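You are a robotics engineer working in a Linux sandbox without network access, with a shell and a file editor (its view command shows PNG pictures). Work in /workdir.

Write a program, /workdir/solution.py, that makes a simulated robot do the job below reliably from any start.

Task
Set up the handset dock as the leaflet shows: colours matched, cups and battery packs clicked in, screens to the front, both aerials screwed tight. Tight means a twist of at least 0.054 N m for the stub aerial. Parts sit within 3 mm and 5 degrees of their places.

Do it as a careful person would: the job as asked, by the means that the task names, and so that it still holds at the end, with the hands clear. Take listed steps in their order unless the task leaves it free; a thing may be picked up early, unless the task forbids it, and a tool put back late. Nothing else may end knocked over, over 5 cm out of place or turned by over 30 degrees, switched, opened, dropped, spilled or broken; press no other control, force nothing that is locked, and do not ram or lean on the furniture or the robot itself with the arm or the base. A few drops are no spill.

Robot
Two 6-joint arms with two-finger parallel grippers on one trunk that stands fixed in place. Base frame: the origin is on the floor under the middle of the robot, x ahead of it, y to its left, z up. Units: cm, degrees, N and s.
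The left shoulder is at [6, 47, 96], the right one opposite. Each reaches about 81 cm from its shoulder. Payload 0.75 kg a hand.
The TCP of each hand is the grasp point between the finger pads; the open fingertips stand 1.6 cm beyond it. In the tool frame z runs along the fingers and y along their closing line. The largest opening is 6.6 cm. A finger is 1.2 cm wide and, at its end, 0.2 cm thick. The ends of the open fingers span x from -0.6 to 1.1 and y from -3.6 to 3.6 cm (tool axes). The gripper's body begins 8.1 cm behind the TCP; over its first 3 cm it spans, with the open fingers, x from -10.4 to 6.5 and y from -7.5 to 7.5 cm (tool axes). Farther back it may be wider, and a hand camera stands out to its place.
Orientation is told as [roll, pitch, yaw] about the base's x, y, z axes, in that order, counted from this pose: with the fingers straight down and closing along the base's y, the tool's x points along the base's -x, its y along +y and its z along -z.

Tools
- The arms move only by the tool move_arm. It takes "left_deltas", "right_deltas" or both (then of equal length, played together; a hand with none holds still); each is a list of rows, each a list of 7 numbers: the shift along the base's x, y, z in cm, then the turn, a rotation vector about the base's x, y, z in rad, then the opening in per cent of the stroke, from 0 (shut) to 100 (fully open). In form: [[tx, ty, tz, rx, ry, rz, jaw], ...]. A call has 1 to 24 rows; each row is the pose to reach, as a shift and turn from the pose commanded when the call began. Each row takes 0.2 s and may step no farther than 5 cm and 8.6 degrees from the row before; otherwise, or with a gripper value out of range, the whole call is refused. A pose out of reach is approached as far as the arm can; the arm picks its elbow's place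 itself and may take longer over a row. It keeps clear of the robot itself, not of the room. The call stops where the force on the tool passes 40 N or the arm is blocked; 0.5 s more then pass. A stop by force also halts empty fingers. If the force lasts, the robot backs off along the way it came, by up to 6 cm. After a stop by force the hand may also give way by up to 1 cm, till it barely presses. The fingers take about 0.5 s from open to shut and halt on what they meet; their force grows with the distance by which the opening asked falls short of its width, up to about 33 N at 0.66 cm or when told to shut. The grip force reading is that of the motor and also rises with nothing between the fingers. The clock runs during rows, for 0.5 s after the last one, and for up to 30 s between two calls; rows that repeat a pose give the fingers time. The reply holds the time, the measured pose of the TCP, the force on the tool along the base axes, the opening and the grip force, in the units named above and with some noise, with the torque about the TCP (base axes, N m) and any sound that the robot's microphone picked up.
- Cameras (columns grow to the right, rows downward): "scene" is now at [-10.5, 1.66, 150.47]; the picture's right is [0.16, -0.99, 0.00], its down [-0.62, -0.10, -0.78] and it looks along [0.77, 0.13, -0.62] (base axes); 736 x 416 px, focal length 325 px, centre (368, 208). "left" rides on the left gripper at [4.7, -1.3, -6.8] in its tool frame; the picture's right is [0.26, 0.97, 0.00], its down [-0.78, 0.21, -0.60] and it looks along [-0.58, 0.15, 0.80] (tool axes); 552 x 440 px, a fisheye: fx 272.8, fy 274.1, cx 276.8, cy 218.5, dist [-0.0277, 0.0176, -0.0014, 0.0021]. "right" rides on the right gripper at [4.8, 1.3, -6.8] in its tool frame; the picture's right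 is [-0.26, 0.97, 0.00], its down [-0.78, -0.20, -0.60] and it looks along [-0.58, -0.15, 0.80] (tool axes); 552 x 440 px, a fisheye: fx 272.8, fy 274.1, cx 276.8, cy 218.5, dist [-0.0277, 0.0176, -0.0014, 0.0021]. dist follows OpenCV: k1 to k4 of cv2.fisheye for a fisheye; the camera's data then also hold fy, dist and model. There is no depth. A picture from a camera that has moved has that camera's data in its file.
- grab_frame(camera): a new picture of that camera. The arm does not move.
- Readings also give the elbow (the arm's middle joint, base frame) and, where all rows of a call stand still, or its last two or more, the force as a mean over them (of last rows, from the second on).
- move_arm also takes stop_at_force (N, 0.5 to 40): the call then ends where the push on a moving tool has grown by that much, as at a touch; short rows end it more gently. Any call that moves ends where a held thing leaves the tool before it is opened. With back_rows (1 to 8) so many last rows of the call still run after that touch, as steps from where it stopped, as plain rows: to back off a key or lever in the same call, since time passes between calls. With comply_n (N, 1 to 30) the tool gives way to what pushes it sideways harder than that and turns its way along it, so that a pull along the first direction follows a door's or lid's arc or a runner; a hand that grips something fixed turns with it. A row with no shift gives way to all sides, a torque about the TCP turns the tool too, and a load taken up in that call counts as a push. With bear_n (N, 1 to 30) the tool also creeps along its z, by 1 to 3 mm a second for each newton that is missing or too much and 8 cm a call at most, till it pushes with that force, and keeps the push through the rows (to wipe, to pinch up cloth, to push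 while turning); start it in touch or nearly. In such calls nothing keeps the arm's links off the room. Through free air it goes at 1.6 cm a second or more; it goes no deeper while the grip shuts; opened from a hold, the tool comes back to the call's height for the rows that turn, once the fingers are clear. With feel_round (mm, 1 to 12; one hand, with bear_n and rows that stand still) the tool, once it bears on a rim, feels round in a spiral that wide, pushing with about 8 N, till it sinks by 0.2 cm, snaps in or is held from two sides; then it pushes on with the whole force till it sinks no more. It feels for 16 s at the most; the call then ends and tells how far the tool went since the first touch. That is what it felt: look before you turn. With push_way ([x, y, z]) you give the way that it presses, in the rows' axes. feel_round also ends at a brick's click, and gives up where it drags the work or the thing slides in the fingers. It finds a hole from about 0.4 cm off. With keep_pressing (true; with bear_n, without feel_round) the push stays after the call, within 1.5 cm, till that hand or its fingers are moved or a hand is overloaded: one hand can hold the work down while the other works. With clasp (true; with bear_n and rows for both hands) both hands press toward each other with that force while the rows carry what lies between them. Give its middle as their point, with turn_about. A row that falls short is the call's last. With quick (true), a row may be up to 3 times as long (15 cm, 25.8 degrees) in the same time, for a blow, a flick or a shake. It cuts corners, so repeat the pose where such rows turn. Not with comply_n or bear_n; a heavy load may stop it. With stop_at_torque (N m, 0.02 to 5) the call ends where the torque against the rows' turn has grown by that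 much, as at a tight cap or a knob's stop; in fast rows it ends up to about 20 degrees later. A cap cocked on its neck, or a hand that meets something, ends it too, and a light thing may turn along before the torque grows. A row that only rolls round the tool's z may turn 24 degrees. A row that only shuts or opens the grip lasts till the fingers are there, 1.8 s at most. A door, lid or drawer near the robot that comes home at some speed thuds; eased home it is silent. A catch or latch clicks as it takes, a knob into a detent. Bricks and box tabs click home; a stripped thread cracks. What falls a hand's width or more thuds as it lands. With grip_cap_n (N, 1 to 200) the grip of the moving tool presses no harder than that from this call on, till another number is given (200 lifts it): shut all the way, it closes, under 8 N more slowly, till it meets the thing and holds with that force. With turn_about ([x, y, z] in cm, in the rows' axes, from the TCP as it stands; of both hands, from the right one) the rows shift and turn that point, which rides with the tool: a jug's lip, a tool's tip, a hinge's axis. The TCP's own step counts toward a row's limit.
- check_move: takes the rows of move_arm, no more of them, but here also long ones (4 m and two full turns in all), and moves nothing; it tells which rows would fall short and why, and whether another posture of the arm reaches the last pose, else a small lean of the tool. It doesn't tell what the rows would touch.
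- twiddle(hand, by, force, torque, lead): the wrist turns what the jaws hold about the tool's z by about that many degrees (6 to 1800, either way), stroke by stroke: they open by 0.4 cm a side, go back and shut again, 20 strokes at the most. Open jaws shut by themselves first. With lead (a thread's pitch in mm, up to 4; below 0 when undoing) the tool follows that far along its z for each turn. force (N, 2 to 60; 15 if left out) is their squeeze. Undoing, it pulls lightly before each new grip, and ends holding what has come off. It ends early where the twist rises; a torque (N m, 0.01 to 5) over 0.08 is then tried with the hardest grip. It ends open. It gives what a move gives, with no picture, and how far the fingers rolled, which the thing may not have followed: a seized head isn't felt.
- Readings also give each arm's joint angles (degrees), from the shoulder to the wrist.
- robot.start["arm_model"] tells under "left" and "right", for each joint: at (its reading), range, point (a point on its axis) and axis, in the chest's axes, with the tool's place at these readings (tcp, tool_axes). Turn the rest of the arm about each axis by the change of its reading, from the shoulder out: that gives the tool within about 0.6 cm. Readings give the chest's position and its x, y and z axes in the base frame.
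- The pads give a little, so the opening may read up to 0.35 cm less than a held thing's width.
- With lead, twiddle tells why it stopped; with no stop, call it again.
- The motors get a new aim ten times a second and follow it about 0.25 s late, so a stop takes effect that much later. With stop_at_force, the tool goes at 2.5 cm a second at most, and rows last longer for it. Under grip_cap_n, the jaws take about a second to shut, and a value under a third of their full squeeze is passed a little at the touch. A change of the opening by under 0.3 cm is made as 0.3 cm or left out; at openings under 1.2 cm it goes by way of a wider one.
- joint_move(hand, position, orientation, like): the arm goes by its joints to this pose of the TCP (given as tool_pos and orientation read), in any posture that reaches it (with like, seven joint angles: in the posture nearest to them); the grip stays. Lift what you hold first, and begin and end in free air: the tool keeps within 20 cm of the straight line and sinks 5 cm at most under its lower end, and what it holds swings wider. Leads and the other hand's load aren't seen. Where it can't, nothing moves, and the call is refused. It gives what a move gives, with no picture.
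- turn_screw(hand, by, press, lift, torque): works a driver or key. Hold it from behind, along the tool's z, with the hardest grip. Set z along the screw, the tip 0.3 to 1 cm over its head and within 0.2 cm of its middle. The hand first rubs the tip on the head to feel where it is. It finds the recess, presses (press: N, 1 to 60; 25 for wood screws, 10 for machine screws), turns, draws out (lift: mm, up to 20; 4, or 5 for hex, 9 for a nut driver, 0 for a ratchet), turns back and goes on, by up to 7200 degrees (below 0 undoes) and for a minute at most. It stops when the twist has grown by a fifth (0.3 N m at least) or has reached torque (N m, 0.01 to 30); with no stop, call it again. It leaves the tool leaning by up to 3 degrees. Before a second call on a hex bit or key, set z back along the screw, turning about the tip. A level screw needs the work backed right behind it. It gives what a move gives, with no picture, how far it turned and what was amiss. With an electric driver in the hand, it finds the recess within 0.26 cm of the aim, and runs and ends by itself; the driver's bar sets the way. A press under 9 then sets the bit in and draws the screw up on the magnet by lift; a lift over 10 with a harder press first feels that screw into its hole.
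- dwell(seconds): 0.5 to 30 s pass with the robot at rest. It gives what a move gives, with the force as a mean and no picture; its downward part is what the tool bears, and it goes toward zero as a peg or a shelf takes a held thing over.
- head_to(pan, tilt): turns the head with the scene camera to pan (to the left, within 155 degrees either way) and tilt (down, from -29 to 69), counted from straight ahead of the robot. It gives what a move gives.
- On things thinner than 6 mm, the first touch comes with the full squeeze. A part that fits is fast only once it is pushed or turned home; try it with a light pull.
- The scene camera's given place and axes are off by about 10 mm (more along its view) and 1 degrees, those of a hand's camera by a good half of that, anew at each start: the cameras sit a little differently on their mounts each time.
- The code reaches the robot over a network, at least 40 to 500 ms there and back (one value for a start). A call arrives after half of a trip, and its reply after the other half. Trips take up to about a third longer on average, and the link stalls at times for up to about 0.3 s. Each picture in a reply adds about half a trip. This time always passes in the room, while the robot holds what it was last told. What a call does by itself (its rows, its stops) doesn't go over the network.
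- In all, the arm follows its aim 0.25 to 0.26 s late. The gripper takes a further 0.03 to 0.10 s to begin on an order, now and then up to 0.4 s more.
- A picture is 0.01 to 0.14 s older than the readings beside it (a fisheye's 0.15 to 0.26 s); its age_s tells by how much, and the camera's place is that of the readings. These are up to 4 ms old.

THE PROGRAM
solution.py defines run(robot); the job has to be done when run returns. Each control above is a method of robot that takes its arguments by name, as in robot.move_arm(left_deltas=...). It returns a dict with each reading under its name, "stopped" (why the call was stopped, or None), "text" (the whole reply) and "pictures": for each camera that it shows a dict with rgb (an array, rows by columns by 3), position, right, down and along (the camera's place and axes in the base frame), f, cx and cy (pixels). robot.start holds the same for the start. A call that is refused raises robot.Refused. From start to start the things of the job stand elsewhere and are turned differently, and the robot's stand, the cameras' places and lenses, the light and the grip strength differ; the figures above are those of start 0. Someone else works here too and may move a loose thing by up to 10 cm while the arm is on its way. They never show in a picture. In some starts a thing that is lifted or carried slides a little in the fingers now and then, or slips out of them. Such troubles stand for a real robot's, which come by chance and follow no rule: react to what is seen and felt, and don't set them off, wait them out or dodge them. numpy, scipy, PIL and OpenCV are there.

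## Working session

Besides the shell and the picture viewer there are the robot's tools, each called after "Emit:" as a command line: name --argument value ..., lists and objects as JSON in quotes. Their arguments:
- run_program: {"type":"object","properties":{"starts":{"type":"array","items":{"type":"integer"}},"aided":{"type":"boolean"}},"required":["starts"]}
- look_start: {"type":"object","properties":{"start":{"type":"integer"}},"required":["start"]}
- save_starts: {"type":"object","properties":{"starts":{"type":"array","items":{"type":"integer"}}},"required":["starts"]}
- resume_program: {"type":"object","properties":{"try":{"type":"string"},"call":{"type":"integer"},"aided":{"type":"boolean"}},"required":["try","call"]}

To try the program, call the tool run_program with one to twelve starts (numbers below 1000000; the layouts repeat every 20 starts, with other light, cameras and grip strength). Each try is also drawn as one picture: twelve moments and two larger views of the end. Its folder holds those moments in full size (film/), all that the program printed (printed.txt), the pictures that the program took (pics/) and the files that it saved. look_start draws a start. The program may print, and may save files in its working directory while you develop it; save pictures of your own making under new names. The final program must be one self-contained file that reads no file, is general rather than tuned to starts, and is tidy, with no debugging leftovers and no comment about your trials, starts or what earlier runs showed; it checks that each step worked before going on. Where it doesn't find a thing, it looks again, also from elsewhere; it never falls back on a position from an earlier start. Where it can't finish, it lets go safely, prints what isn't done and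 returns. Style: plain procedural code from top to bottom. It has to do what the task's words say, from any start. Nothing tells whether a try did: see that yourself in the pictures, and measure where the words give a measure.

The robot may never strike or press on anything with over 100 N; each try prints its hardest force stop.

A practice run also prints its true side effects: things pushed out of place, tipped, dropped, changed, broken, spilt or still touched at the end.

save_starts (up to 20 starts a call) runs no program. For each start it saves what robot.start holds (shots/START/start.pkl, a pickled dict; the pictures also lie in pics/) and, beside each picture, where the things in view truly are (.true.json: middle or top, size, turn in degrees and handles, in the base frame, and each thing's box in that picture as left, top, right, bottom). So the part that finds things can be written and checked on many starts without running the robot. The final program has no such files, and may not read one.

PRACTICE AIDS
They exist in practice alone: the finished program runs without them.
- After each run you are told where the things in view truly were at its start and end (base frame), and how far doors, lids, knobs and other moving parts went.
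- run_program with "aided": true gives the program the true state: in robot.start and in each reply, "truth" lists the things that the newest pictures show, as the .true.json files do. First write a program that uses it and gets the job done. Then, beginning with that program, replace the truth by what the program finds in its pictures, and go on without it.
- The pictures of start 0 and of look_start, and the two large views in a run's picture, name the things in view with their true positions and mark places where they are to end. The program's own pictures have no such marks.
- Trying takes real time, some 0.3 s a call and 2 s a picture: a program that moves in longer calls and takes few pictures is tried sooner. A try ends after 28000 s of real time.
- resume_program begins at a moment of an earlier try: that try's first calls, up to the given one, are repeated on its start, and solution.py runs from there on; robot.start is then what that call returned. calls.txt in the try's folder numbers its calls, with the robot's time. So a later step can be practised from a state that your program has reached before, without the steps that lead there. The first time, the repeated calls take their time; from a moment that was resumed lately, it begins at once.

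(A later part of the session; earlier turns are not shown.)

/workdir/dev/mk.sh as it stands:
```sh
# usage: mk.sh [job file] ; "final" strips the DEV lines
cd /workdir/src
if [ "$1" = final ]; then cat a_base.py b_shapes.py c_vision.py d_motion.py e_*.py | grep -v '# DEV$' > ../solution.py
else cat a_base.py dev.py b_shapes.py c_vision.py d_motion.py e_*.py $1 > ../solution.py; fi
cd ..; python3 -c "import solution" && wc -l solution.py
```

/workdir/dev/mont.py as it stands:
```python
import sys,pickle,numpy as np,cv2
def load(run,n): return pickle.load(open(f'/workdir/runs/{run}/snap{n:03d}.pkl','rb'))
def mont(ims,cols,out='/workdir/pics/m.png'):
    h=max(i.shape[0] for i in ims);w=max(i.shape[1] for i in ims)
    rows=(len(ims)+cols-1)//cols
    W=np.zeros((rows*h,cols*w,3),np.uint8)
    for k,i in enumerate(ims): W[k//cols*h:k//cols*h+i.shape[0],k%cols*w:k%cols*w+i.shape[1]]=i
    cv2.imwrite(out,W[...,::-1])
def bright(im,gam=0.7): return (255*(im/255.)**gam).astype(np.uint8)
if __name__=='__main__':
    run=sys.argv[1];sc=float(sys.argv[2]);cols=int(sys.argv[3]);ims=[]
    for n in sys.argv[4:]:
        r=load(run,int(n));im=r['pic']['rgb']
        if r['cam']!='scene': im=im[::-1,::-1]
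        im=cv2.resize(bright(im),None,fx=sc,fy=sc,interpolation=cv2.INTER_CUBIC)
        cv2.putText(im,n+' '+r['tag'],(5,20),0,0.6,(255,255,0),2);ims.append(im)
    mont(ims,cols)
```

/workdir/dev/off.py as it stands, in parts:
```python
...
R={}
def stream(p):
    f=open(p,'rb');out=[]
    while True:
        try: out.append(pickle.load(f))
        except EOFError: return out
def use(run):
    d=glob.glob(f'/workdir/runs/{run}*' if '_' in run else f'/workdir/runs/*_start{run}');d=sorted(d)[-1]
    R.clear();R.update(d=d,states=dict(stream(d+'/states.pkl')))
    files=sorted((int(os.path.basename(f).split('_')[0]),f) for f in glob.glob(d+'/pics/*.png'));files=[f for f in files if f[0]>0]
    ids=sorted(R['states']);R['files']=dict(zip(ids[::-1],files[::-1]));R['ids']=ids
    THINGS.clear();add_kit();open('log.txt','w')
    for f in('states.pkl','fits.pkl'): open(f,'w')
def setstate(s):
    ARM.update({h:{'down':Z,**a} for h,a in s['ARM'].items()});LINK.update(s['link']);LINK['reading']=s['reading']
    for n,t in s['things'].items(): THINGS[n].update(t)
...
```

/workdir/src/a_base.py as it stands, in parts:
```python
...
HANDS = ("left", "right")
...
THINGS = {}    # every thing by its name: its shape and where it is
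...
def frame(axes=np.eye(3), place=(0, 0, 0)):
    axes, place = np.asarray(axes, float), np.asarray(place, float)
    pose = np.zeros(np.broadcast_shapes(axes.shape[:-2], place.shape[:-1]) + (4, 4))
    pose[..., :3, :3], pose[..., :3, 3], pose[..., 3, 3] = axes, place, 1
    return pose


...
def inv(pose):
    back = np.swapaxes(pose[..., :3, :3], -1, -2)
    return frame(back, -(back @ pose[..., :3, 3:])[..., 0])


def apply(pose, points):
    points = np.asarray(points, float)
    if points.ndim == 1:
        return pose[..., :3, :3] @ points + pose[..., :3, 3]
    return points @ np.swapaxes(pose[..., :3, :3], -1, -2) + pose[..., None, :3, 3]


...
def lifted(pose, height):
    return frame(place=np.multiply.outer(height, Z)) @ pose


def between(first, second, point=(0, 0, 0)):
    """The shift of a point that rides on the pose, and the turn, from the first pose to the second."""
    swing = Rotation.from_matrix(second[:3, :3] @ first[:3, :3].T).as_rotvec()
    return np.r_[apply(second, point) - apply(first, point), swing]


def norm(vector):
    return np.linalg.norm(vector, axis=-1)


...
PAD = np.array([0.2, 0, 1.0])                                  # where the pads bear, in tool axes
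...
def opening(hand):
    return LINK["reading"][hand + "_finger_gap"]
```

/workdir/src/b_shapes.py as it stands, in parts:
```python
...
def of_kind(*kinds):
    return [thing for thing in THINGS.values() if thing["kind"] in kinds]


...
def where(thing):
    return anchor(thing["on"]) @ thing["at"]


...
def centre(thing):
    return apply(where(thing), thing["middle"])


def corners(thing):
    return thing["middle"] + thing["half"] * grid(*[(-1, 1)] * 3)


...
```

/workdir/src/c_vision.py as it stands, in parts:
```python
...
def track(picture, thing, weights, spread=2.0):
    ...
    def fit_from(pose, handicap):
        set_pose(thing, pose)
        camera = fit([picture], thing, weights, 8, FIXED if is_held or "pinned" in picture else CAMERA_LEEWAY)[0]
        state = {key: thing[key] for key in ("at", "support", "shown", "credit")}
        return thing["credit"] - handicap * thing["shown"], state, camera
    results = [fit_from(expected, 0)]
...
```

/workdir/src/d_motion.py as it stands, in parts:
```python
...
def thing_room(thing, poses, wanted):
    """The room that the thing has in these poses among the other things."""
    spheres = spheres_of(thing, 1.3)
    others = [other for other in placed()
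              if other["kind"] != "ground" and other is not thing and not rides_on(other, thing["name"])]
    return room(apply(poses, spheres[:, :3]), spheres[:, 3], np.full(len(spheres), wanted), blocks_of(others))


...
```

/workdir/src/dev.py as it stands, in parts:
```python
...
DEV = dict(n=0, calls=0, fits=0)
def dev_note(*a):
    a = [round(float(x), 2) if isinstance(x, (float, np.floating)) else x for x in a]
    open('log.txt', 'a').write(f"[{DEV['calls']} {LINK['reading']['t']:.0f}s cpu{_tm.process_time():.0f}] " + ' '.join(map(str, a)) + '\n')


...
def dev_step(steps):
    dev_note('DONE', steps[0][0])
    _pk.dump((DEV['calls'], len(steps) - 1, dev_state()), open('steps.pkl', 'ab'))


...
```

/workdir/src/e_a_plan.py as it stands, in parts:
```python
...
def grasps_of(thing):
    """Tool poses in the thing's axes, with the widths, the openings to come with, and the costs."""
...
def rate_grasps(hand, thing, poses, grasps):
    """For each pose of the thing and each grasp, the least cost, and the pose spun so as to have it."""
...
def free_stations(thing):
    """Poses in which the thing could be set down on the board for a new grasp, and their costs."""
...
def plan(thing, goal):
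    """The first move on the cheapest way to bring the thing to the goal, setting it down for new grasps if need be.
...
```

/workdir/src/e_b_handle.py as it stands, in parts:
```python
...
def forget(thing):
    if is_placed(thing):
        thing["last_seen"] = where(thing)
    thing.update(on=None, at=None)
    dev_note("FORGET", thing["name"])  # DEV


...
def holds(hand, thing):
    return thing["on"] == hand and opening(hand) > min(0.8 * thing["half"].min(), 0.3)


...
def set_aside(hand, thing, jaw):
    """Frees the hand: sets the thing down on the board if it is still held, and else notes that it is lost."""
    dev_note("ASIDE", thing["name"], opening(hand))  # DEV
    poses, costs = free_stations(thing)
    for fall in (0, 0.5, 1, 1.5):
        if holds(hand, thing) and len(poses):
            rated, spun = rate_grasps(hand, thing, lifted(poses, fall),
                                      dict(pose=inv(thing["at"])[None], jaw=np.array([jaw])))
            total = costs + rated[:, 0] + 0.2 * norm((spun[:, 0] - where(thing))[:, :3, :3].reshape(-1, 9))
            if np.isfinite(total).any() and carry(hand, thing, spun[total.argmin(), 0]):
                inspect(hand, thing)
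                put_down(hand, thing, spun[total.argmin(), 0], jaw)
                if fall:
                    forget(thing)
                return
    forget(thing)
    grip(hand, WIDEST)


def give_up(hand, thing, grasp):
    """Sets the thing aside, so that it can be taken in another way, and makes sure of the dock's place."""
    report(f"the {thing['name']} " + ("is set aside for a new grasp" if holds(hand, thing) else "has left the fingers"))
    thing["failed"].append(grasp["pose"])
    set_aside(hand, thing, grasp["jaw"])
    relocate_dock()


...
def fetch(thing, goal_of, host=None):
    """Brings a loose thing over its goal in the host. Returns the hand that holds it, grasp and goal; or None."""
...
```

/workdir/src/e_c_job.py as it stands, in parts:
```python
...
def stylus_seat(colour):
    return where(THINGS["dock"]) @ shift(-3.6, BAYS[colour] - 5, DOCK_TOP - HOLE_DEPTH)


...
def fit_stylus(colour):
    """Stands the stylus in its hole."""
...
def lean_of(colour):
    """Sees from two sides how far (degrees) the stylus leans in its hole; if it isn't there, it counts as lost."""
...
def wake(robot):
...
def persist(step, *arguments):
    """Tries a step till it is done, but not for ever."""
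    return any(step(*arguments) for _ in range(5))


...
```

```bash
cd /workdir && grep -B32 "ASIDE" runs/045_start579/log.txt | cut -c1-130 | head -16; sed -n '/^def free_stations/,/^def plan(/p' src/e_a_plan.py; cd dev && python3 off.py 045_start579 2 2 0 f174 547 && cp /workdir/pics/m.png /tmp/v.png && python3 -c "
import cv2; im=cv2.imread('/tmp/v.png'); cv2.imwrite('/tmp/v.png',im[100:800,150:1050])"
```

```text
[532 897s cpu51]       TRUTH  green stylus [-3.7 -4.1  5.7] mine-true [-0.03  0.12  0.25] yaw 14.0 tilt 1
[532 897s cpu51]        LEFT [-0.07 -0.02  0.25] [-0.2 -0.1 -0. ] F [-0.  1. -5.] M [0.06, -0.06, -0.03] gap 3.17
[532 897s cpu51] DONE the green stylus
[532 897s cpu51] plan yellow stylus right total 0.29 pick 0.02 place 0.09 to [ -3.66 -13.98   5.71] [-0. -0.  1.] grasp [0.01 0.  
[535 904s cpu52]     fit 172 [535] | yellow stylus 0.93 86 [ 0.33  0.46 -0.01] [-7.2  4.9 -0. ] cam [-0.01  0.   -0.02] [ 0.  0. -
[535 904s cpu52]       TRUTH  yellow stylus [-10.  -30.    5.3] mine-true [0.16 0.   0.14] yaw -2.0 tilt 11
[540 909s cpu52]     fit 173 [540] | yellow stylus 0.97 92 [-0.04  0.12  0.01] [-1.1 -0.4 -0. ] cam [ 0.01 -0.02 -0.03] [ 0. -0.  
[540 909s cpu52]       TRUTH  yellow stylus [-10.  -30.    5.3] mine-true [0.11 0.13 0.15] yaw -2.0 tilt 11
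[547 922s cpu52]     fit 174 [547] | yellow stylus 0.72 18 [0.02 0.   0.06] [ 0.2 -0.2 -0. ] cam [-0.  0. -0.] [0. 0. 0.]
[547 922s cpu52]       TRUTH  yellow stylus [ -3.7 -13.9  11.1] mine-true [0.08 0.05 0.21] yaw 99.0 tilt 1
[547 922s cpu52]     fit 175 [547] | yellow stylus 0.72 15 [0.06 0.1  0.04] [ 1.7 -1.1 -0.1] cam [ 0. -0. -0.] [-0. -0. -0.]
[547 922s cpu52]       TRUTH  yellow stylus [ -3.7 -13.9  11.1] mine-true [ 1.06  0.66 -0.07] yaw 99.0 tilt 1
[547 922s cpu52]     fit 176 [547] | yellow stylus 0.68 16 [0.05 0.08 0.01] [ 2.  -1.  -0.2] cam [ 0. -0. -0.] [-0. -0. -0.]
[547 922s cpu52]       TRUTH  yellow stylus [ -3.7 -13.9  11.1] mine-true [0.58 0.65 0.87] yaw 99.0 tilt 1
[547 922s cpu52]     fit 177 [547] | yellow stylus 0.79 25 [0.07 0.07 0.06] [ 1.6 -1.1 -0.1] cam [-0. -0. -0.] [-0.  0.  0.]
[547 922s cpu52]       TRUTH  yellow stylus [ -3.7 -13.9  11.1] mine-true [ 0.78  1.13 -0.16] yaw 99.0 tilt 1
def free_stations(thing):
    """Poses in which the thing could be set down on the board for a new grasp, and their costs."""
    poses, costs = [], []
    for up, cost in RESTS[thing["kind"]]:
        if cost is not None:
            yaws = [0] if thing["is_rod"] and up is Z else np.arange(0, 360, 30)
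            some = resting(thing, up, grid([-12.5, 0], np.arange(-36, 37, 6.0), yaws))
            keep = (ground_height(apply(some, corners(thing)) * 1.02) == 0).all(1) & (thing_room(thing, some, 2.2) >= 1)
            poses += list(some[keep])
            costs += [cost] * keep.sum()
    return np.array(poses).reshape(-1, 4, 4), np.array(costs)


def plan(thing, goal):
```

View /tmp/v.png

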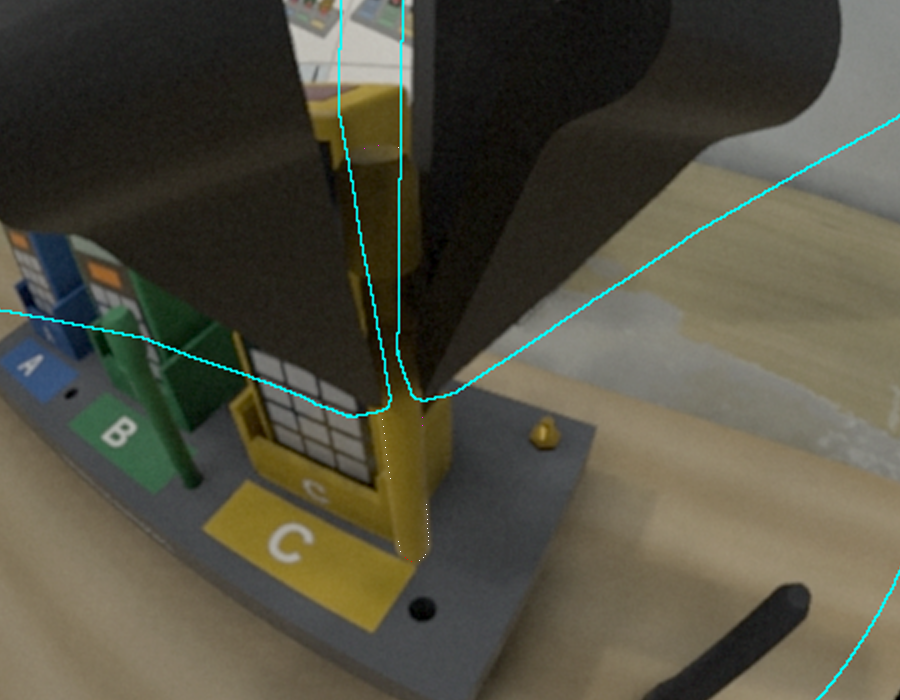

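```bash
cd /workdir/dev && cat > held.py <<'E'
"""all tracks of held things in which alternatives were tried"""
from off import *
for run in sorted(os.path.basename(d) for r in sys.argv[1:] for d in glob.glob(f'/workdir/runs/{r}*')):
    F=stream(f'/workdir/runs/{run}/fits.pkl'); groups={}
    for f in F:
        if len(f['pics'])==1 and f['pics'][0][0]: groups.setdefault((f['pics'][0][0][0],f['names'][0]),[]).append(f['state']['things'][f['names'][0]])
    for (n,name),ts in groups.items():
        if len(ts) in (5,12):
            held=len(ts)==12; h=0.2 if held else 0.05
            sc=[t['credit']-(h if k else 0)*t['shown'] for k,t in enumerate(ts)]; b=int(np.argmax(sc)); a,t=ts[0],ts[b]
            d=norm(between(a['at'],t['at'])[:3])
            if b and a['support']>(0.35 if held else 0.5) and (sc[b]-sc[0]<8) and (d>0.15 or t['shown']<=15): print(run,n,name,'held' if held else '','first %.2f %.0f %.1f'%(a['support'],a['shown'],sc[0]),'| best',b,'%.2f %.0f %.1f'%(t['support'],t['shown'],sc[b]),'d %.2f'%d)
E
timeout 550 python3 held.py 045 037 036
```

```text
036_start208 742 aerial 2  first 0.65 97 28.6 | best 1 0.70 98 29.6 d 0.34
036_start210 1051 blue stylus  first 0.72 43 23.0 | best 2 0.74 43 24.4 d 0.22
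036_start218 717 yellow stylus  first 0.55 26 1.6 | best 1 0.60 56 6.3 d 0.37
036_start218 1289 green stylus  first 0.60 40 26.3 | best 3 0.61 35 29.6 d 0.17
037_start227 1509 green stylus  first 0.61 52 17.4 | best 1 0.63 43 25.2 d 0.17
037_start234 408 dock  first 0.61 87 17.3 | best 2 0.74 73 20.9 d 0.20
037_start234 1259 dock  first 0.56 56 56.4 | best 4 0.63 50 58.4 d 0.15
045_start413 343 dock  first 0.73 75 30.4 | best 2 0.82 74 32.8 d 0.25
045_start416 636 green stylus  first 0.67 52 34.2 | best 4 0.74 49 34.3 d 0.22
045_start532 919 dock  first 0.68 173 85.1 | best 2 0.75 210 90.9 d 0.36
045_start551 1207 dock  first 0.75 68 37.8 | best 2 0.87 58 40.3 d 0.26
045_start579 547 yellow stylus held first 0.72 18 13.5 | best 1 0.72 15 13.8 d 0.15
045_start579 593 blue stylus  first 0.59 88 13.8 | best 2 0.65 88 15.3 d 0.39
```

```bash
cd /workdir && python3 - <<'E'
def rep(f,a,b):
    s=open('src/'+f).read(); assert s.count(a)==1,(f,a,s.count(a)); open('src/'+f,'w').write(s.replace(a,b))
rep('c_vision.py','handicap * thing["shown"], state','handicap * (thing["shown"] + 20), state')
rep('e_b_handle.py','''    """Frees the hand: sets the thing down on the board if it is still held, and else notes that it is lost."""
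    dev_note("ASIDE", thing["name"], opening(hand))  # DEV
    poses, costs = free_stations(thing)
    for fall in (0, 0.5, 1, 1.5):
        if holds(hand, thing) and len(poses):
            rated, spun = rate_grasps(hand, thing, lifted(poses, fall),
                                      dict(pose=inv(thing["at"])[None], jaw=np.array([jaw])))
''','''    """Frees the hand: sets the thing down on the board if it is still held, and else notes that it is lost.

    Where the hand can't bring it to rest there, it lets go just above that, or with the thing turned as it is.
    """
    dev_note("ASIDE", thing["name"], opening(hand))  # DEV
    rests, costs = free_stations(thing)
    as_held = frame(place=apply(rests, thing["middle"]) - centre(thing)) @ where(thing)
    as_held = lifted(as_held, -apply(as_held, corners(thing))[..., 2].min(1))
    for poses in [rests] + [lifted(rests, fall) for fall in (0.5, 1, 1.5)] + [as_held]:
        if holds(hand, thing) and len(poses):
            rated, spun = rate_grasps(hand, thing, poses, dict(pose=inv(thing["at"])[None], jaw=np.array([jaw])))
''')
rep('e_b_handle.py','''                if fall:
                    forget(thing)
''','''                if poses is not rests:
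                    forget(thing)
''')
E
sed -n '/^def frame/,/^def between/p' src/a_base.py | grep -v '^$'; grep -n "set_aside\|give_up" src/[a-e]*.py | grep -v "^src/e_b_handle.py.*def " | cut -c1-110; sed -n '/^def call/,/^def /p' src/d_motion.py; cat src/x_stress.py | head -70
```

```text
def frame(axes=np.eye(3), place=(0, 0, 0)):
    axes, place = np.asarray(axes, float), np.asarray(place, float)
    pose = np.zeros(np.broadcast_shapes(axes.shape[:-2], place.shape[:-1]) + (4, 4))
    pose[..., :3, :3], pose[..., :3, 3], pose[..., 3, 3] = axes, place, 1
    return pose
def shift(*place):
    return frame(place=place)
def rot(vector):
    vector = np.asarray(vector, float)
    return Rotation.from_rotvec(vector.reshape(-1, 3)).as_matrix().reshape(vector.shape + (3,))
def turn(axis, degrees):
    return frame(rot(np.multiply.outer(np.radians(degrees), axis)))
def inv(pose):
    back = np.swapaxes(pose[..., :3, :3], -1, -2)
    return frame(back, -(back @ pose[..., :3, 3:])[..., 0])
def apply(pose, points):
    points = np.asarray(points, float)
    if points.ndim == 1:
        return pose[..., :3, :3] @ points + pose[..., :3, 3]
    return points @ np.swapaxes(pose[..., :3, :3], -1, -2) + pose[..., None, :3, 3]
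def moved(pose, step, pivot):
    """The pose shifted by step[:3] and turned by the vector step[3:] about the pivot."""
    step = np.asarray(step, float)
    axes = rot(step[..., 3:])
    return frame(axes, step[..., :3] + pivot - (axes @ np.asarray(pivot, float)[..., None])[..., 0]) @ pose
def lifted(pose, height):
    return frame(place=np.multiply.outer(height, Z)) @ pose
def between(first, second, point=(0, 0, 0)):
src/e_b_handle.py:301:    set_aside(hand, thing, grasp["jaw"])
src/e_b_handle.py:342:            give_up(hand, thing, grasp)
src/e_c_job.py:54:    give_up(hand, cup, grasp)
src/e_c_job.py:99:    give_up(hand, pack, grasp)
src/e_c_job.py:125:        give_up(hand, handset, grasp)
src/e_c_job.py:228:        give_up(hand, stylus, grasp)
src/e_c_job.py:292:        give_up(hand, aerial, grasp)
def call(tool_name, **arguments):
    """Tells whether the robot took the call and went through with it."""
    try:
        reply = getattr(LINK["robot"], tool_name)(**arguments)
    except LINK["robot"].Refused as refusal:
        report(f"a call was refused: {refusal}")
        return False
    LINK["reading"] = reply
    sounds = [line for line in reply["text"].splitlines() if "heard" in line]
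    LINK["clicks"] += any("snap" in sound or "click" in sound for sound in sounds)
    LINK["pops"] += any("pop" in sound for sound in sounds)
    for mishap in [reply["stopped"]] + [sound for sound in sounds if "thud" in sound or "pop" in sound]:
        if mishap:
            report(mishap)
    dev_call(tool_name, arguments, reply)  # DEV
    return not reply["stopped"] and "out of reach" not in reply["text"]


def dense(path, step=3.5):


# test job: parts slide in the fingers and are dropped on purpose
_pick, _carry, _survey = pick, carry, survey
XR = dict(on=False, dropped=set(), slid=set())


def survey():
    ok = _survey()
    m = ARM["left"]["given_mount"][:3, 3]
    XR["on"] = norm(m - [4.63848606, -1.25464202, -6.83883912]) > 1e-4
    XR["rng"] = np.random.default_rng(int(abs(m[0]) * 1e7))
    dev_note("STRESS", XR["on"])
    return ok


def pick(hand, thing, grasp):
    if XR["on"]:
        line = apply(grasp["pose"], np.outer(np.arange(1.68, -8, -0.1), Z) + [PAD[0], 0, 0])
        depth = 0.1 * (np.abs(line - thing["middle"]) < thing["half"] + 0.05).all(1).sum()
        key = thing["name"], depth > 3
        if depth > 1.9 and key not in XR["slid"] and XR["rng"].random() < (0.9 if depth > 3 else 0.3):
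            XR["slid"].add(key)
            d = min(depth - 0.8, 4.2) * XR["rng"].uniform(0.6, 1)
            dev_note("XSLIDE", thing["name"], d)
            ok = _pick(hand, thing, dict(grasp, pose=grasp["pose"] @ shift(0, 0, -d)))
            if ok:
                thing["at"] = shift(0, 0, -d) @ thing["at"]
            return ok
    return _pick(hand, thing, grasp)


def carry(hand, thing, pose):
    if XR["on"] and thing["name"] not in XR["dropped"] and (thing["kind"] == "pack" or ground_height(pose[:3, 3]) > 1):
        XR["dropped"].add(thing["name"])
        if XR["rng"].random() < 0.55:
            off = XR["rng"].uniform([-7, -3, 0], [1, 3, 0]) * (0.5 if thing["kind"] == "pack" else 1)
            if _carry(hand, thing, shift(*off) @ pose):
                dev_note("XDROP", thing["name"], centre(thing))
                grip(hand, WIDEST)
                grip(hand, 0)
                look(hand)
                dev_truth(thing, "XFELL")
            return False
    return _carry(hand, thing, pose)


def run(robot):
    steps = []
    for kind, step in (("cup", fit_cup), ("handset", fit_handset), ("handset's pack", click_pack), ("stylus", fit_stylus)):
        steps += [(f"the {colour} {kind}", step, colour) for colour in ("green", "blue", "yellow")]
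    steps += [(f"the {side} aerial", fit_aerial, side) for side in STUDS]
    wake(robot)
    lost = set()
    if persist(survey):
        while steps:
            name, step, what = steps[0]
            if "handset" in name and what in lost:
                pass
            elif any(step(what) for _ in range(2)):
                dev_step(steps)
            else:
                dev_note("XFAILED", name)
                lost.add(what)
            steps.pop(0)
    for hand in HANDS:
        park(hand)
    dev_end(steps)
```

```bash
cd /workdir && python3 - <<'E'
def rep(f,a,b):
    s=open('src/'+f).read(); assert s.count(a)==1,(f,a,s.count(a)); open('src/'+f,'w').write(s.replace(a,b))
rep('e_b_handle.py','''    Where the hand can't bring it to rest there, it lets go just above that, or with the thing turned as it is.
''','''    If the hand can't lay it to rest, it lets go just short of that, or stands it as it is, far from the table's edge.
''')
rep('e_b_handle.py','''    as_held = frame(place=apply(rests, thing["middle"]) - centre(thing)) @ where(thing)
    as_held = lifted(as_held, -apply(as_held, corners(thing))[..., 2].min(1))
    for poses in [rests] + [lifted(rests, fall) for fall in (0.5, 1, 1.5)] + [as_held]:
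''','''    choices = [(lifted(rests, fall), costs) for fall in (0, 0.5, 1, 1.5)]
    spots = apply(rests, thing["middle"]) * [1, 1, 0]
    foot = np.r_[centre(thing)[:2], apply(where(thing), corners(thing))[:, 2].min()]
    for poses, costs in choices + [(frame(place=spots - foot) @ where(thing), -spots[:, 0])]:
''')
rep('e_b_handle.py','if poses is not rests:','if poses is not choices[0][0]:')
E
cat > src/x_aside.py <<'E'


def x_aside(colour):
    stylus = THINGS[colour + " stylus"]
    held = fetch(stylus, lambda: stylus_seat(colour), THINGS["dock"])
    if held is not None:
        give_up(held[0], stylus, held[1])
    print(colour, "after aside", persist(fit_stylus, colour))
    return True


def x_lose(colour):
    stylus = THINGS[colour + " stylus"]
    if stylus["on"] == "dock":
        forget(stylus)
        print(colour, "refound", fit_stylus(colour), stylus["on"] == "dock" and lean_of(colour))
    return True


def run(robot):
    steps = [("survey", survey)]
    steps += [(f"the {colour} cup", fit_cup, colour) for colour in ("green", "blue", "yellow")]
    steps += [(f"the {colour} handset", fit_handset, colour) for colour in ("green", "blue", "yellow")]
    steps += [(f"aside {colour}", x_aside, colour) for colour in ("green", "yellow", "blue")]
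    steps += [(f"lose {colour}", x_lose, colour) for colour in ("green", "yellow", "blue")]
    wake(robot)
    while steps and persist(*steps[0][1:]):
        dev_step(steps)
        steps.pop(0)
    dev_note("END", steps)
E
sh dev/mk.sh x_aside.py
```

```text
2590 solution.py
```

Emit:
run_program --starts '[579,3009,416,533]' --aided true

```text
start 579: the program ran to its end; ended at 1799 s after 950 calls; force stops 0; side effects: none; picture: runs/046_start579/film.png
truly, at the start (base frame, cm): blue handset middle [44.0, 31.5, 76.9], turned -88.0 degrees; blue stylus middle [31.2, -34.9, 81.0], turned -90.0 degrees; green handset middle [44.0, 40.0, 76.9], turned -92.0 degrees; green stylus middle [31.2, -23.9, 81.0], turned -90.0 degrees; yellow handset middle [44.0, 23.0, 76.9], turned -89.0 degrees; yellow stylus middle [31.2, -29.4, 81.0], turned -90.0 degrees; blue cup middle [48.0, -37.2, 77.7], turned -114.0 degrees; battery pack middle [29.5, 26.0, 76.5], turned -93.0 degrees; green cup middle [48.0, -23.5, 77.7], turned -93.0 degrees; battery pack middle [29.5, 18.0, 76.5], turned -88.0 degrees; yellow cup middle [39.7, -31.0, 77.7], turned 54.0 degrees; battery pack middle [29.5, 10.0, 76.5], turned -86.0 degrees; stub aerial middle [38.5, -21.5, 80.2], turned -90.0 degrees; stub aerial middle [38.5, -37.5, 80.2], turned -90.0 degrees; charging dock middle [41.5, 1.0, 77.6], turned -90.0 degrees; dock board middle [38.0, 1.0, 76.4], turned -90.0 degrees
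truly, at the end (base frame, cm): blue handset middle [41.5, 12.0, 85.1], turned 90.0 degrees; blue stylus middle [38.1, 6.9, 81.3], turned -56.0 degrees; green handset middle [41.5, 2.0, 85.1], turned 90.0 degrees; green stylus middle [37.7, -2.9, 81.3], turned 139.0 degrees; yellow handset middle [41.5, -8.1, 85.1], turned 90.0 degrees; yellow stylus middle [38.1, -12.8, 81.3], turned -51.0 degrees; blue cup middle [41.5, 12.0, 79.9], turned -90.0 degrees; battery pack middle [43.3, 2.0, 85.8], turned 90.0 degrees; green cup middle [41.5, 2.0, 79.9], turned -90.0 degrees; battery pack middle [43.3, 12.0, 85.8], turned 90.0 degrees; yellow cup middle [41.5, -8.0, 79.9], turned -90.0 degrees; battery pack middle [43.3, -8.1, 85.8], turned 90.0 degrees; stub aerial middle [38.5, -21.5, 80.2], turned -90.0 degrees; stub aerial middle [38.5, -37.5, 80.2], turned -90.0 degrees; charging dock middle [41.5, 1.0, 77.6], turned -90.0 degrees; dock board middle [38.0, 1.0, 76.4], turned -90.0 degrees
truly, parts that move: left drawer of the table slides from 0 (shut) to 310 (open) mm: 0 at the start, 0 to 0 on the way, 0 at the end
At 787 s: the green stylus is set aside for a new grasp
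At 822 s: looking for the green stylus
green after aside True
At 958 s: the yellow stylus is set aside for a new grasp
At 982 s: looking for the yellow stylus
At 1059 s: looking for the yellow stylus
yellow after aside True
At 1168 s: the blue stylus is set aside for a new grasp
At 1196 s: looking for the blue stylus
At 1356 s: looking for the blue stylus
At 1554 s: looking for the blue stylus
blue after aside True
At 1635 s: looking for the green stylus
green refound True 2.207451108010482
At 1670 s: looking for the yellow stylus
At 1710 s: looking for the yellow stylus
yellow refound True 6.5185303227681395
At 1764 s: looking for the blue stylus
blue refound True 4.146427827358579

start 3009: the program ran to its end; ended at 1620 s after 821 calls; force stops 0; side effects: none; picture: runs/046_start3009/film.png
truly, at the start (base frame, cm): blue handset middle [59.0, 31.5, 76.9], turned -88.0 degrees; blue stylus middle [46.2, -34.9, 81.0], turned -90.0 degrees; green handset middle [57.9, 40.9, 76.9], turned 113.0 degrees; green stylus middle [46.2, -23.9, 81.0], turned -90.0 degrees; yellow handset middle [59.0, 23.0, 76.9], turned -89.0 degrees; yellow stylus middle [46.2, -29.4, 81.0], turned -90.0 degrees; blue cup middle [62.2, -33.3, 77.7], turned -124.0 degrees; battery pack middle [44.5, 26.0, 76.5], turned -93.0 degrees; green cup middle [63.0, -23.5, 77.7], turned -93.0 degrees; battery pack middle [44.5, 18.0, 76.5], turned -88.0 degrees; yellow cup middle [54.5, -29.5, 77.7], turned -88.0 degrees; battery pack middle [44.5, 10.0, 76.5], turned -86.0 degrees; stub aerial middle [53.5, -21.5, 80.2], turned -90.0 degrees; stub aerial middle [53.5, -37.5, 80.2], turned -90.0 degrees; charging dock middle [56.5, 1.0, 77.6], turned -90.0 degrees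; dock board middle [53.0, 1.0, 76.4], turned -90.0 degrees
truly, at the end (base frame, cm): blue handset middle [56.5, 12.1, 85.1], turned 90.0 degrees; blue stylus middle [53.1, 7.0, 81.3], turned -26.0 degrees; green handset middle [56.5, 2.0, 85.1], turned 90.0 degrees; green stylus middle [53.2, -3.1, 81.3], turned -143.0 degrees; yellow handset middle [56.5, -7.9, 85.1], turned 89.0 degrees; yellow stylus middle [54.4, -38.4, 76.1], turned 144.0 degrees; blue cup middle [56.5, 12.0, 79.9], turned -90.0 degrees; battery pack middle [58.3, 2.0, 85.8], turned 91.0 degrees; green cup middle [56.5, 2.0, 79.9], turned -90.0 degrees; battery pack middle [58.3, 12.1, 85.8], turned 91.0 degrees; yellow cup middle [56.5, -8.0, 79.9], turned -90.0 degrees; battery pack middle [58.3, -8.0, 85.8], turned 90.0 degrees; stub aerial middle [53.5, -21.5, 80.2], turned -90.0 degrees; stub aerial middle [53.5, -37.5, 80.2], turned -90.0 degrees; charging dock middle [56.5, 1.0, 77.6], turned -90.0 degrees; dock board middle [53.0, 1.0, 76.4], turned -90.0 degrees
truly, parts that move: left drawer of the table slides from 0 (shut) to 310 (open) mm: 0 at the start, 0 to 0 on the way, 0 at the end; right drawer of the table slides from 0 (shut) to 310 (open) mm: 0 at the start, 0 to 0 on the way, 0 at the end; brown mailer left front ear turns from 90 (shut) to 0 (open) degrees: -0 at the start, -0 to -0 on the way, -0 at the end
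At 436 s: stopped in row 5 (right hand): the held thing left the tool; the commanded pose is now the measured one
At 442 s: the yellow cup is set aside for a new grasp
At 1054 s: the green stylus is set aside for a new grasp
At 1093 s: looking for the green stylus
At 1180 s: looking for the green stylus
green after aside True
At 1312 s: the yellow stylus is set aside for a new grasp
At 1349 s: looking for the yellow stylus
yellow after aside False
At 1429 s: the blue stylus is set aside for a new grasp
At 1462 s: looking for the blue stylus
blue after aside True
At 1551 s: looking for the green stylus
green refound True 4.296598800936394
At 1585 s: looking for the blue stylus
blue refound True 3.346933489148032

start 416: the program ran to its end; ended at 1613 s after 863 calls; force stops 0; side effects: none; picture: runs/046_start416/film.png
truly, at the start (base frame, cm): blue handset middle [49.0, 36.5, 76.9], turned -88.0 degrees; blue stylus middle [36.2, -29.9, 81.0], turned -90.0 degrees; green handset middle [49.0, 45.0, 76.9], turned -92.0 degrees; green stylus middle [36.2, -18.9, 81.0], turned -90.0 degrees; yellow handset middle [49.0, 28.0, 76.9], turned -89.0 degrees; yellow stylus middle [36.2, -24.4, 81.0], turned -90.0 degrees; blue cup middle [53.0, -29.0, 77.7], turned -86.0 degrees; battery pack middle [34.5, 31.0, 76.5], turned -93.0 degrees; green cup middle [53.0, -18.5, 77.7], turned -93.0 degrees; battery pack middle [34.5, 23.0, 76.5], turned -88.0 degrees; yellow cup middle [44.5, -24.5, 77.7], turned -88.0 degrees; battery pack middle [34.5, 15.0, 76.5], turned -86.0 degrees; stub aerial middle [43.5, -16.5, 80.2], turned -90.0 degrees; stub aerial middle [43.5, -32.5, 80.2], turned -90.0 degrees; dock board middle [43.0, 6.0,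 76.4], turned -90.0 degrees; charging dock middle [46.5, 6.0, 77.6], turned -90.0 degrees
truly, at the end (base frame, cm): blue handset middle [46.5, 17.0, 85.1], turned 91.0 degrees; blue stylus middle [43.1, 11.9, 81.3], turned -27.0 degrees; green handset middle [46.5, 6.9, 85.1], turned 90.0 degrees; green stylus middle [44.2, -33.9, 76.1], turned 147.0 degrees; yellow handset middle [46.5, -3.0, 85.1], turned 90.0 degrees; yellow stylus middle [43.1, -8.1, 81.3], turned -21.0 degrees; blue cup middle [46.5, 17.0, 79.9], turned -90.0 degrees; battery pack middle [48.3, 7.0, 85.8], turned 91.0 degrees; green cup middle [46.5, 7.0, 79.9], turned -90.0 degrees; battery pack middle [48.4, 17.1, 85.8], turned 92.0 degrees; yellow cup middle [46.5, -3.0, 79.9], turned -90.0 degrees; battery pack middle [48.4, -3.0, 85.8], turned 90.0 degrees; stub aerial middle [43.4, -16.5, 80.2], turned -92.0 degrees; stub aerial middle [43.5, -32.5, 80.2], turned -90.0 degrees; dock board middle [43.0, 6.0, 76.4], turned -90.0 degrees; charging dock middle [46.5, 6.0, 77.6], turned -90.0 degrees
truly, parts that move: left drawer of the table slides from 0 (shut) to 310 (open) mm: 0 at the start, 0 to 0 on the way, 0 at the end; right drawer of the table slides from 0 (shut) to 310 (open) mm: 0 at the start, 0 to 0 on the way, 0 at the end
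At 246 s: stopped in row 19 (right hand): the held thing left the tool; the commanded pose is now the measured one
At 246 s: heard: thud
At 246 s: the blue cup has left the fingers
At 255 s: looking for the blue cup
At 759 s: the green stylus is set aside for a new grasp
At 789 s: looking for the green stylus
green after aside False
At 863 s: the yellow stylus is set aside for a new grasp
At 898 s: looking for the yellow stylus
At 963 s: looking for the yellow stylus
At 1013 s: looking for the yellow stylus
At 1074 s: looking for the yellow stylus
At 1113 s: looking for the yellow stylus
At 1148 s: looking for the yellow stylus
At 1178 s: looking for the yellow stylus
At 1215 s: looking for the yellow stylus
At 1244 s: looking for the yellow stylus
At 1282 s: looking for the yellow stylus
yellow after aside True
At 1420 s: the blue stylus is set aside for a new grasp
At 1451 s: looking for the blue stylus
blue after aside True
At 1533 s: looking for the yellow stylus
yellow refound True 3.76193010307619
At 1578 s: looking for the blue stylus
blue refound True 3.4646151105621867

start 533: the program ran to its end; ended at 1826 s after 890 calls; force stops 0; side effects: none; picture: runs/046_start533/film.png
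truly, at the start (base frame, cm): blue handset middle [49.0, 26.5, 76.9], turned -88.0 degrees; blue stylus middle [36.2, -39.9, 81.0], turned -90.0 degrees; green handset middle [49.0, 35.0, 76.9], turned -92.0 degrees; green stylus middle [36.2, -28.9, 81.0], turned -90.0 degrees; yellow handset middle [49.0, 18.0, 76.9], turned -89.0 degrees; yellow stylus middle [36.2, -34.4, 81.0], turned -90.0 degrees; blue cup middle [53.0, -39.0, 77.7], turned -86.0 degrees; battery pack middle [34.5, 21.0, 76.5], turned -93.0 degrees; green cup middle [53.0, -28.5, 77.7], turned -93.0 degrees; battery pack middle [34.5, 13.0, 76.5], turned -88.0 degrees; yellow cup middle [45.8, -34.3, 77.7], turned -112.0 degrees; battery pack middle [34.5, 5.0, 76.5], turned -86.0 degrees; stub aerial middle [43.5, -26.5, 80.2], turned -90.0 degrees; stub aerial middle [43.5, -42.5, 80.2], turned -90.0 degrees; charging dock middle [46.5, -4.0, 77.6], turned -90.0 degrees; dock board middle [43.0, -4.0, 76.4], turned -90.0 degrees
truly, at the end (base frame, cm): blue handset middle [46.5, 6.9, 85.1], turned 89.0 degrees; blue stylus middle [42.9, 1.9, 81.3], turned 4.0 degrees; green handset middle [46.5, -3.0, 85.1], turned 89.0 degrees; green stylus middle [42.8, -7.9, 81.3], turned -4.0 degrees; yellow handset middle [46.5, -13.0, 85.1], turned 90.0 degrees; yellow stylus middle [42.7, -17.9, 81.3], turned 41.0 degrees; blue cup middle [46.5, 7.0, 79.9], turned -90.0 degrees; battery pack middle [48.4, -3.1, 85.8], turned 89.0 degrees; green cup middle [46.5, -3.0, 79.9], turned -90.0 degrees; battery pack middle [48.3, 6.9, 85.8], turned 90.0 degrees; yellow cup middle [46.5, -13.0, 79.9], turned -90.0 degrees; battery pack middle [48.3, -13.0, 85.8], turned 90.0 degrees; stub aerial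 middle [43.3, -25.8, 80.2], turned -97.0 degrees; stub aerial middle [43.5, -42.5, 80.2], turned -90.0 degrees; dock board middle [43.0, -4.0, 76.4], turned -90.0 degrees; charging dock middle [46.5, -4.0, 77.6], turned -90.0 degrees
truly, parts that move: right drawer of the table slides from 0 (shut) to 310 (open) mm: 0 at the start, 0 to 0 on the way, 0 at the end; left drawer of the table slides from 0 (shut) to 310 (open) mm: 0 at the start, 0 to 0 on the way, 0 at the end
At 162 s: looking for the pack 3
At 890 s: the green stylus is set aside for a new grasp
At 930 s: looking for the green stylus
At 1007 s: looking for the green stylus
At 1062 s: looking for the green stylus
At 1111 s: looking for the green stylus
At 1148 s: looking for the green stylus
At 1192 s: looking for the green stylus
green after aside True
At 1371 s: the yellow stylus is set aside for a new grasp
At 1410 s: looking for the yellow stylus
yellow after aside True
At 1546 s: the blue stylus is set aside for a new grasp
At 1588 s: looking for the blue stylus
blue after aside True
At 1719 s: looking for the green stylus
green refound True 1.6072166417943738
At 1760 s: looking for the yellow stylus
yellow refound True 3.4192922639697305
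At 1796 s: looking for the blue stylus
blue refound True 1.2408237402646471
```

```bash
cd /workdir; grep -v "rough\|guess\|  fit \|TRUTH" runs/046_start416/log.txt | sed -n '/ASIDE green stylus/,/ASIDE yellow/p' | cut -c1-150 | head -14; echo ...; grep -v "rough\|guess" runs/046_start416/log.txt | sed -n '/FOUND yellow stylus/,$p' | grep -v "fit [0-9]* \[[0-9]*, " | cut -c1-150 | head -18; sed -n '/^def plan(/,/^def plan_pinch/p' src/e_a_plan.py; sed -n '/^def thing_room/,/^def /p' src/*.py
```

```text
[475 759s cpu52] ASIDE green stylus 0.68
[484 775s cpu52]        down [0.01 0.06 0.29] [ 0.  -0.1  0. ] F [ 3.  1. 10.] M [-0.08, 0.26, -0.03] gap 0.68
[485 776s cpu52]        down [0.02 0.1  0.29] [ 0.1 -0.1  0. ] F [ 5.  3. 11.] M [-0.09, 0.31, -0.06] gap 0.68
[489 782s cpu52] FORGET green stylus
[492 789s cpu52] DOCK [ 0.09  0.11  0.   -0.    0.    0.01]
[492 789s cpu52] FORGET green stylus
[501 812s cpu55] FOUND green stylus [ -2.46 -39.93] 0.2 [ -2.46 -39.93   0.63] [ 1.   -0.    0.02]
[501 812s cpu81] DONE aside green
[501 812s cpu81] plan yellow stylus right total 0.3 pick 0.02 place 0.11 to [ -3.44 -13.9    5.72] [-0. -0.  1.] grasp [0.01 0.   4.98] dir [ 0.42 -0.
[517 863s cpu81] ASIDE yellow stylus 0.65
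...
[547 935s cpu85] FOUND yellow stylus [ -2.32 -24.57] 0.19 [ -2.32 -24.57   0.69] [ 1.   -0.    0.02]
[547 935s cpu89] SHOVE yellow stylus right [ -2.32 -24.57   1.05] [-0. -4.  0.] 0.02 z [-0.17  0.3  -0.94] x [ 0.47 -0.81 -0.34]
[552 954s cpu90]      shoved 0.07 [-0.19 -0.13 -0.61] [ 0.33  0.21 -4.  ] [0.8, 2.3, 2.9] [-9.88 40.62 35.17]
[553 956s cpu90]      shoved 1.19 [-0.26  0.01 -0.48] [ 0.77  0.19 -4.  ] [7.7, 4.4, -3.7] [-9.88 40.62 35.17]
[554 957s cpu90]      shoved 2.18 [-0.05 -0.22 -0.52] [ 0.86  0.57 -4.  ] [7.1, 3.8, -4.2] [-9.88 40.62 35.17]
[555 959s cpu90]      shoved 3.4 [-0.06 -0.01 -0.45] [ 0.96  0.59 -4.  ] [8.0, 4.3, -4.0] [-9.88 40.62 35.17]
[558 963s cpu90] FORGET yellow stylus
[558 963s cpu90] FORGET yellow stylus
[568 992s cpu92] FOUND yellow stylus [ -2.41 -24.76] 0.22 [ -2.41 -24.76   0.62] [ 1.   -0.01  0.01]
[568 992s cpu97] SHOVE yellow stylus right [ -2.41 -24.76   0.98] [-0. -4.  0.] 0.02 z [-0.3   0.17 -0.94] x [ 0.45 -0.84 -0.3 ]
[572 1004s cpu97]      shoved 0.0 [-0.2  -0.22 -0.66] [ 0.35  0.37 -4.  ] [9.0, 5.3, -3.3] [-9.9  40.83 35.03]
[573 1006s cpu97]      shoved 1.22 [-0.13 -0.03 -0.52] [ 0.56  0.42 -4.  ] [9.0, 5.8, -5.1] [-9.9  40.83 35.03]
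[574 1008s cpu97]      shoved 2.25 [ 0.05 -0.02 -0.58] [ 0.47  0.45 -4.  ] [8.3, 5.5, -4.9] [-9.9  40.83 35.03]
[575 1009s cpu97]      shoved 3.27 [-0.08 -0.03 -0.51] [ 0.61  0.51 -4.  ] [7.9, 4.6, -4.4] [-9.9  40.83 35.03]
[578 1013s cpu97] FORGET yellow stylus
[578 1013s cpu97] FORGET yellow stylus
[589 1043s cpu100] FOUND yellow stylus [ -2.4  -24.73] 0.19 [ -2.4  -24.73   0.6 ] [1.   0.   0.02]
[589 1043s cpu104] SHOVE yellow stylus right [ -2.4  -24.73   0.96] [-0. -4.  0.] 0.02 z [-0.3   0.17 -0.94] x [ 0.45 -0.84 -0.3 ]
def plan(thing, goal):
    """The first move on the cheapest way to bring the thing to the goal, setting it down for new grasps if need be.

    Returns the hand, the grasp, the poses to take it from and to, and whether that is the goal; or None.
    """
    grasps = grasps_of(thing)
    poses, rest_costs = np.array([where(thing), goal]), np.zeros(2)
    for with_stations in (False, True):
        if with_stations:
            poses, rest_costs = (np.concatenate(pair) for pair in zip((poses, rest_costs), free_stations(thing)))
        costs, spun = (np.stack(column, 1)
                       for column in zip(*[rate_grasps(hand, thing, poses, grasps) for hand in HANDS]))
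        costs = costs + grasps["cost"] / 2
        for pose in thing["failed"]:
            costs[:2] += 0.6 * (norm((grasps["pose"] - pose).reshape(-1, 16)) < 0.5)
        costs[1] = 1.5 * costs[1] + 0.8 * grasps["cost"] + 0.4 * (1 + (goal @ grasps["pose"])[:, 2, 2])
        for side, hand in enumerate(HANDS if thing["is_rod"] else ()):
            costs[1, side] += view_cost(hand, grasps)
            if thing["kind"] == "aerial":
                end, width = free_arcs(hand, thing, goal, grasps)
                costs[1, side] += 90 / (width + 1)
                spun[1, side] = goal @ turn(Z, end - 0.2 * width)
        to_go = np.full(len(poses), np.inf)
        to_go[1] = 0
        for _ in range(3 * with_stations):
            onward = (costs + to_go[:, None, None]).min(0)
            to_go[2:] = (costs[2:] + onward).min((1, 2)) + 1.5 + rest_costs[2:]
        total = costs[0] + costs + (to_go + 0.01 * norm(poses[:, :3, 3] - poses[0, :3, 3]))[:, None, None]
        if total.min() < 2:
            break
    if not np.isfinite(total.min()):
        return None
    stop, side, k = np.unravel_index(total.argmin(), total.shape)
    grasp = {key: value[k] for key, value in grasps.items()}
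    dev_note("plan", thing["name"], HANDS[side], "total", total.min(), "pick", costs[0, side, k], "place", costs[stop, side, k], "to", apply(poses[stop], thing["middle"]), poses[stop][2, :3], "grasp", apply(grasp["pose"], PAD), "dir", (spun[0, side, k] @ grasp["pose"])[:3, 2], (spun[stop, side, k] @ grasp["pose"])[:3, 2], np.degrees(joints_for(HANDS[side], spun[stop, side, k] @ grasp["pose"])).round())  # DEV
    return HANDS[side], grasp, spun[0, side, k], spun[stop, side, k], stop == 1


def fingertip_poses(leans):
    """Tool poses that have the fingertips at the origin and lean every way by these angles (degrees)."""
    lean, heading, spin = grid(leans, np.arange(0, 360, 30), np.arange(0, 360, 15)).T
    return turn(Z, heading) @ turn(Y, lean) @ turn(Z, spin) @ frame(STRAIGHT_DOWN) @ shift(*-FINGERTIP)


def plan_pinch(handset, most=6):
def thing_room(thing, poses, wanted):
    """The room that the thing has in these poses among the other things."""
    spheres = spheres_of(thing, 1.3)
    others = [other for other in placed()
              if other["kind"] != "ground" and other is not thing and not rides_on(other, thing["name"])]
    return room(apply(poses, spheres[:, :3]), spheres[:, 3], np.full(len(spheres), wanted), blocks_of(others))


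def travel_room(hand, joints, gap):
```

```bash
cd /workdir && sed -n '1,/^def free_arcs/p' src/e_a_plan.py | sed -n '1,200p'
```

```text
# ---------------------------------------------------------------- planning grasps

# For each kind: closing axis, width, the point between the pads, how far the fingertips reach past it, and a cost.
GRIPS = dict(
    handset=[(Y, 5.2, (0, 0, z), 0.7, 0.06 * abs(z - 6.5)) for z in (3, 5, 7, 9, 11)],
    cup=[(X, 3.8, (0, y, 2.2), 0.6, 0.3 * abs(y)) for y in (-1.5, 0, 1.5)] + [(X, 3.8, (0, 0, 2.1), 0.1, 0.7)]
    + [(Z, 4.2, (0, y, 2.1), 0.5, 0.7) for y in (-2.85, 2.85)] + [(Y, 6.2, (0, 0, 2.1), 0.6, 1.5)],
    pack=[(Y, 4.2, (1.55, 0, z), 0.65, 0.3 * abs(z)) for z in (-1.5, 0, 1.5)]
    + [(Y, 4.2, (1.15, 0, z), 0.15, 1.0) for z in (-1.5, 1.5)],
    stylus=[(Y, 0.98, (0, 0, 9.0), 0.7, 0.1), (Y, 0.74, (0, 0, 6.8), 0.7, 0.03),
            (Y, 0.74, (0, 0, 5), 0.7, 0), (Y, 0.74, (0, 0, 6), 0.1, 0.7)],
    aerial=[(Y, 1.08, (0, 0, z), 0.7, 0.04 * abs(z - 6)) for z in (7.6, 6)] + [(Y, 1.08, (0, 0, 5.5), 0.2, 0.7)])

STROKE_JAW = 2.4


def grasps_of(thing):
    """Tool poses in the thing's axes, with the widths, the openings to come with, and the costs."""
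    poses, widths, costs = [], [], []
    for closing, width, point, past, cost in GRIPS[thing["kind"]]:
        for side in (closing, -closing):
            along = np.roll(closing, 1)
            axes = turn(closing, np.arange(0, 360, 15)) @ frame(np.c_[np.cross(side, along), side, along])
            poses += list(shift(*point) @ axes @ shift(-PAD[0], 0, past - FINGER[0, 0]))
            widths, costs = widths + [width] * len(axes), costs + [cost] * len(axes)
    poses, widths = np.array(poses), np.array(widths)
    jaws = np.minimum(widths + 2.4, WIDEST)
    own = hand_room(where(thing) @ poses, jaws,
                    [other for other in placed() if other is thing or rides_on(other, thing["name"])])
    keep = own > 0.25
    return dict(pose=poses[keep], width=widths[keep], jaw=jaws[keep], cost=(costs + (1 - own) ** 2)[keep])


def spins_of(thing):
    """The turns that leave the thing looking the same."""
    return turn(Z, np.arange(0, 360, 15 if thing["is_rod"] else 360))


def hover_height(thing, poses, tools):
    """How far above these tool poses the fingertips, and the thing in them, are clear of what they work on."""
    top = apply(poses, corners(thing))[..., 2].max(-1)
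    return np.maximum(top - apply(tools, FINGER[0, 0] * Z)[..., 2] + 1.5, 4.5)


def rate(hand, thing, tools, jaws, heights, straightest=35):
    """What it costs the hand to work on the thing at these tool poses and come from so far above them."""
    cost = np.full(len(tools), np.inf)
    index = np.flatnonzero(tools[:, 2, 2] < 0.2)
    cost[index] = strain(joints_for(hand, tools[index]), straightest) + 0.15 * (1 + tools[index, 2, 2])
    index = np.flatnonzero(np.isfinite(cost))
    cost[index] += 0.3 * strain(joints_for(hand, lifted(tools[index], heights[index])), 26)
    index = np.flatnonzero(np.isfinite(cost))
    others = [other for other in placed() if other is not thing and not rides_on(other, thing["name"])]
    for some in np.array_split(index, 1 + len(index) // 3000):
        space = hand_room(tools[some], jaws[some], others, KEEP_OUT)
        cost[some] += np.where(space > 0.2, 2 * (1 - space) ** 2, np.inf)
    return cost


def rate_grasps(hand, thing, poses, grasps):
    """For each pose of the thing and each grasp, the least cost, and the pose spun so as to have it."""
    spun = poses[:, None, None] @ spins_of(thing)[:, None]
    tools = spun @ grasps["pose"]
    shape = tools.shape[:3]
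    cost = rate(hand, thing, tools.reshape(-1, 4, 4), np.broadcast_to(grasps["jaw"], shape).ravel(),
                hover_height(thing, spun, tools).ravel()).reshape(shape)
    return cost.min(1), spun[np.arange(len(poses))[:, None], cost.argmin(1), 0]


def free_arcs(hand, aerial, pose, grasps):
```

```bash
cd /workdir/dev && cat > /tmp/pl.py <<'E'
import sys; sys.path.insert(0,'/workdir/dev')
from off import *
for run,col in (('046_start416','green'),('046_start3009','yellow')):
    use(run); st=stream(R['d']+'/steps.pkl'); setstate(st[-1][2]); t=THINGS[col+' stylus']
    print(run,centre(t),where(t)[:3,2],[centre(a) for a in of_kind('aerial')])
    g=grasps_of(t)
    for h in HANDS:
        c,sp=rate_grasps(h,t,where(t)[None],g); ok=np.isfinite(c[0]); print(h,ok.sum(),np.unique(apply(g['pose'],PAD)[ok,2].round(1)))
    a=max(of_kind('aerial'),key=lambda a:-centre(a)[1]); keep=a['at']; a['at']=None
    c,sp=rate_grasps('right',t,where(t)[None],g); print('no aerial',np.isfinite(c).sum(), plan(t,stylus_seat(col)) is not None); a['at']=keep
    ps,cs=free_stations(t); print('stations',len(ps), 'room',thing_room(t,where(t)[None],5))
E
python3 /tmp/pl.py
```

```text
046_start416 [ -2.46 -39.93   0.63] [-0.56 -0.83  0.02] [array([ -2.99, -38.51,   4.6 ]), array([ -3.05, -22.31,   4.6 ])]
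left 0 []
right 2 [9.]
no aerial 26 True
stations 124 room [-0.05]
046_start3009 [ -2.22 -39.43   0.62] [-0.6  -0.8   0.03] [array([ -3.04, -38.54,   4.61]), array([ -3.03, -22.37,   4.6 ])]
left 0 []
right 4 [9.]
no aerial 20 True
stations 130 room [-0.07]
```

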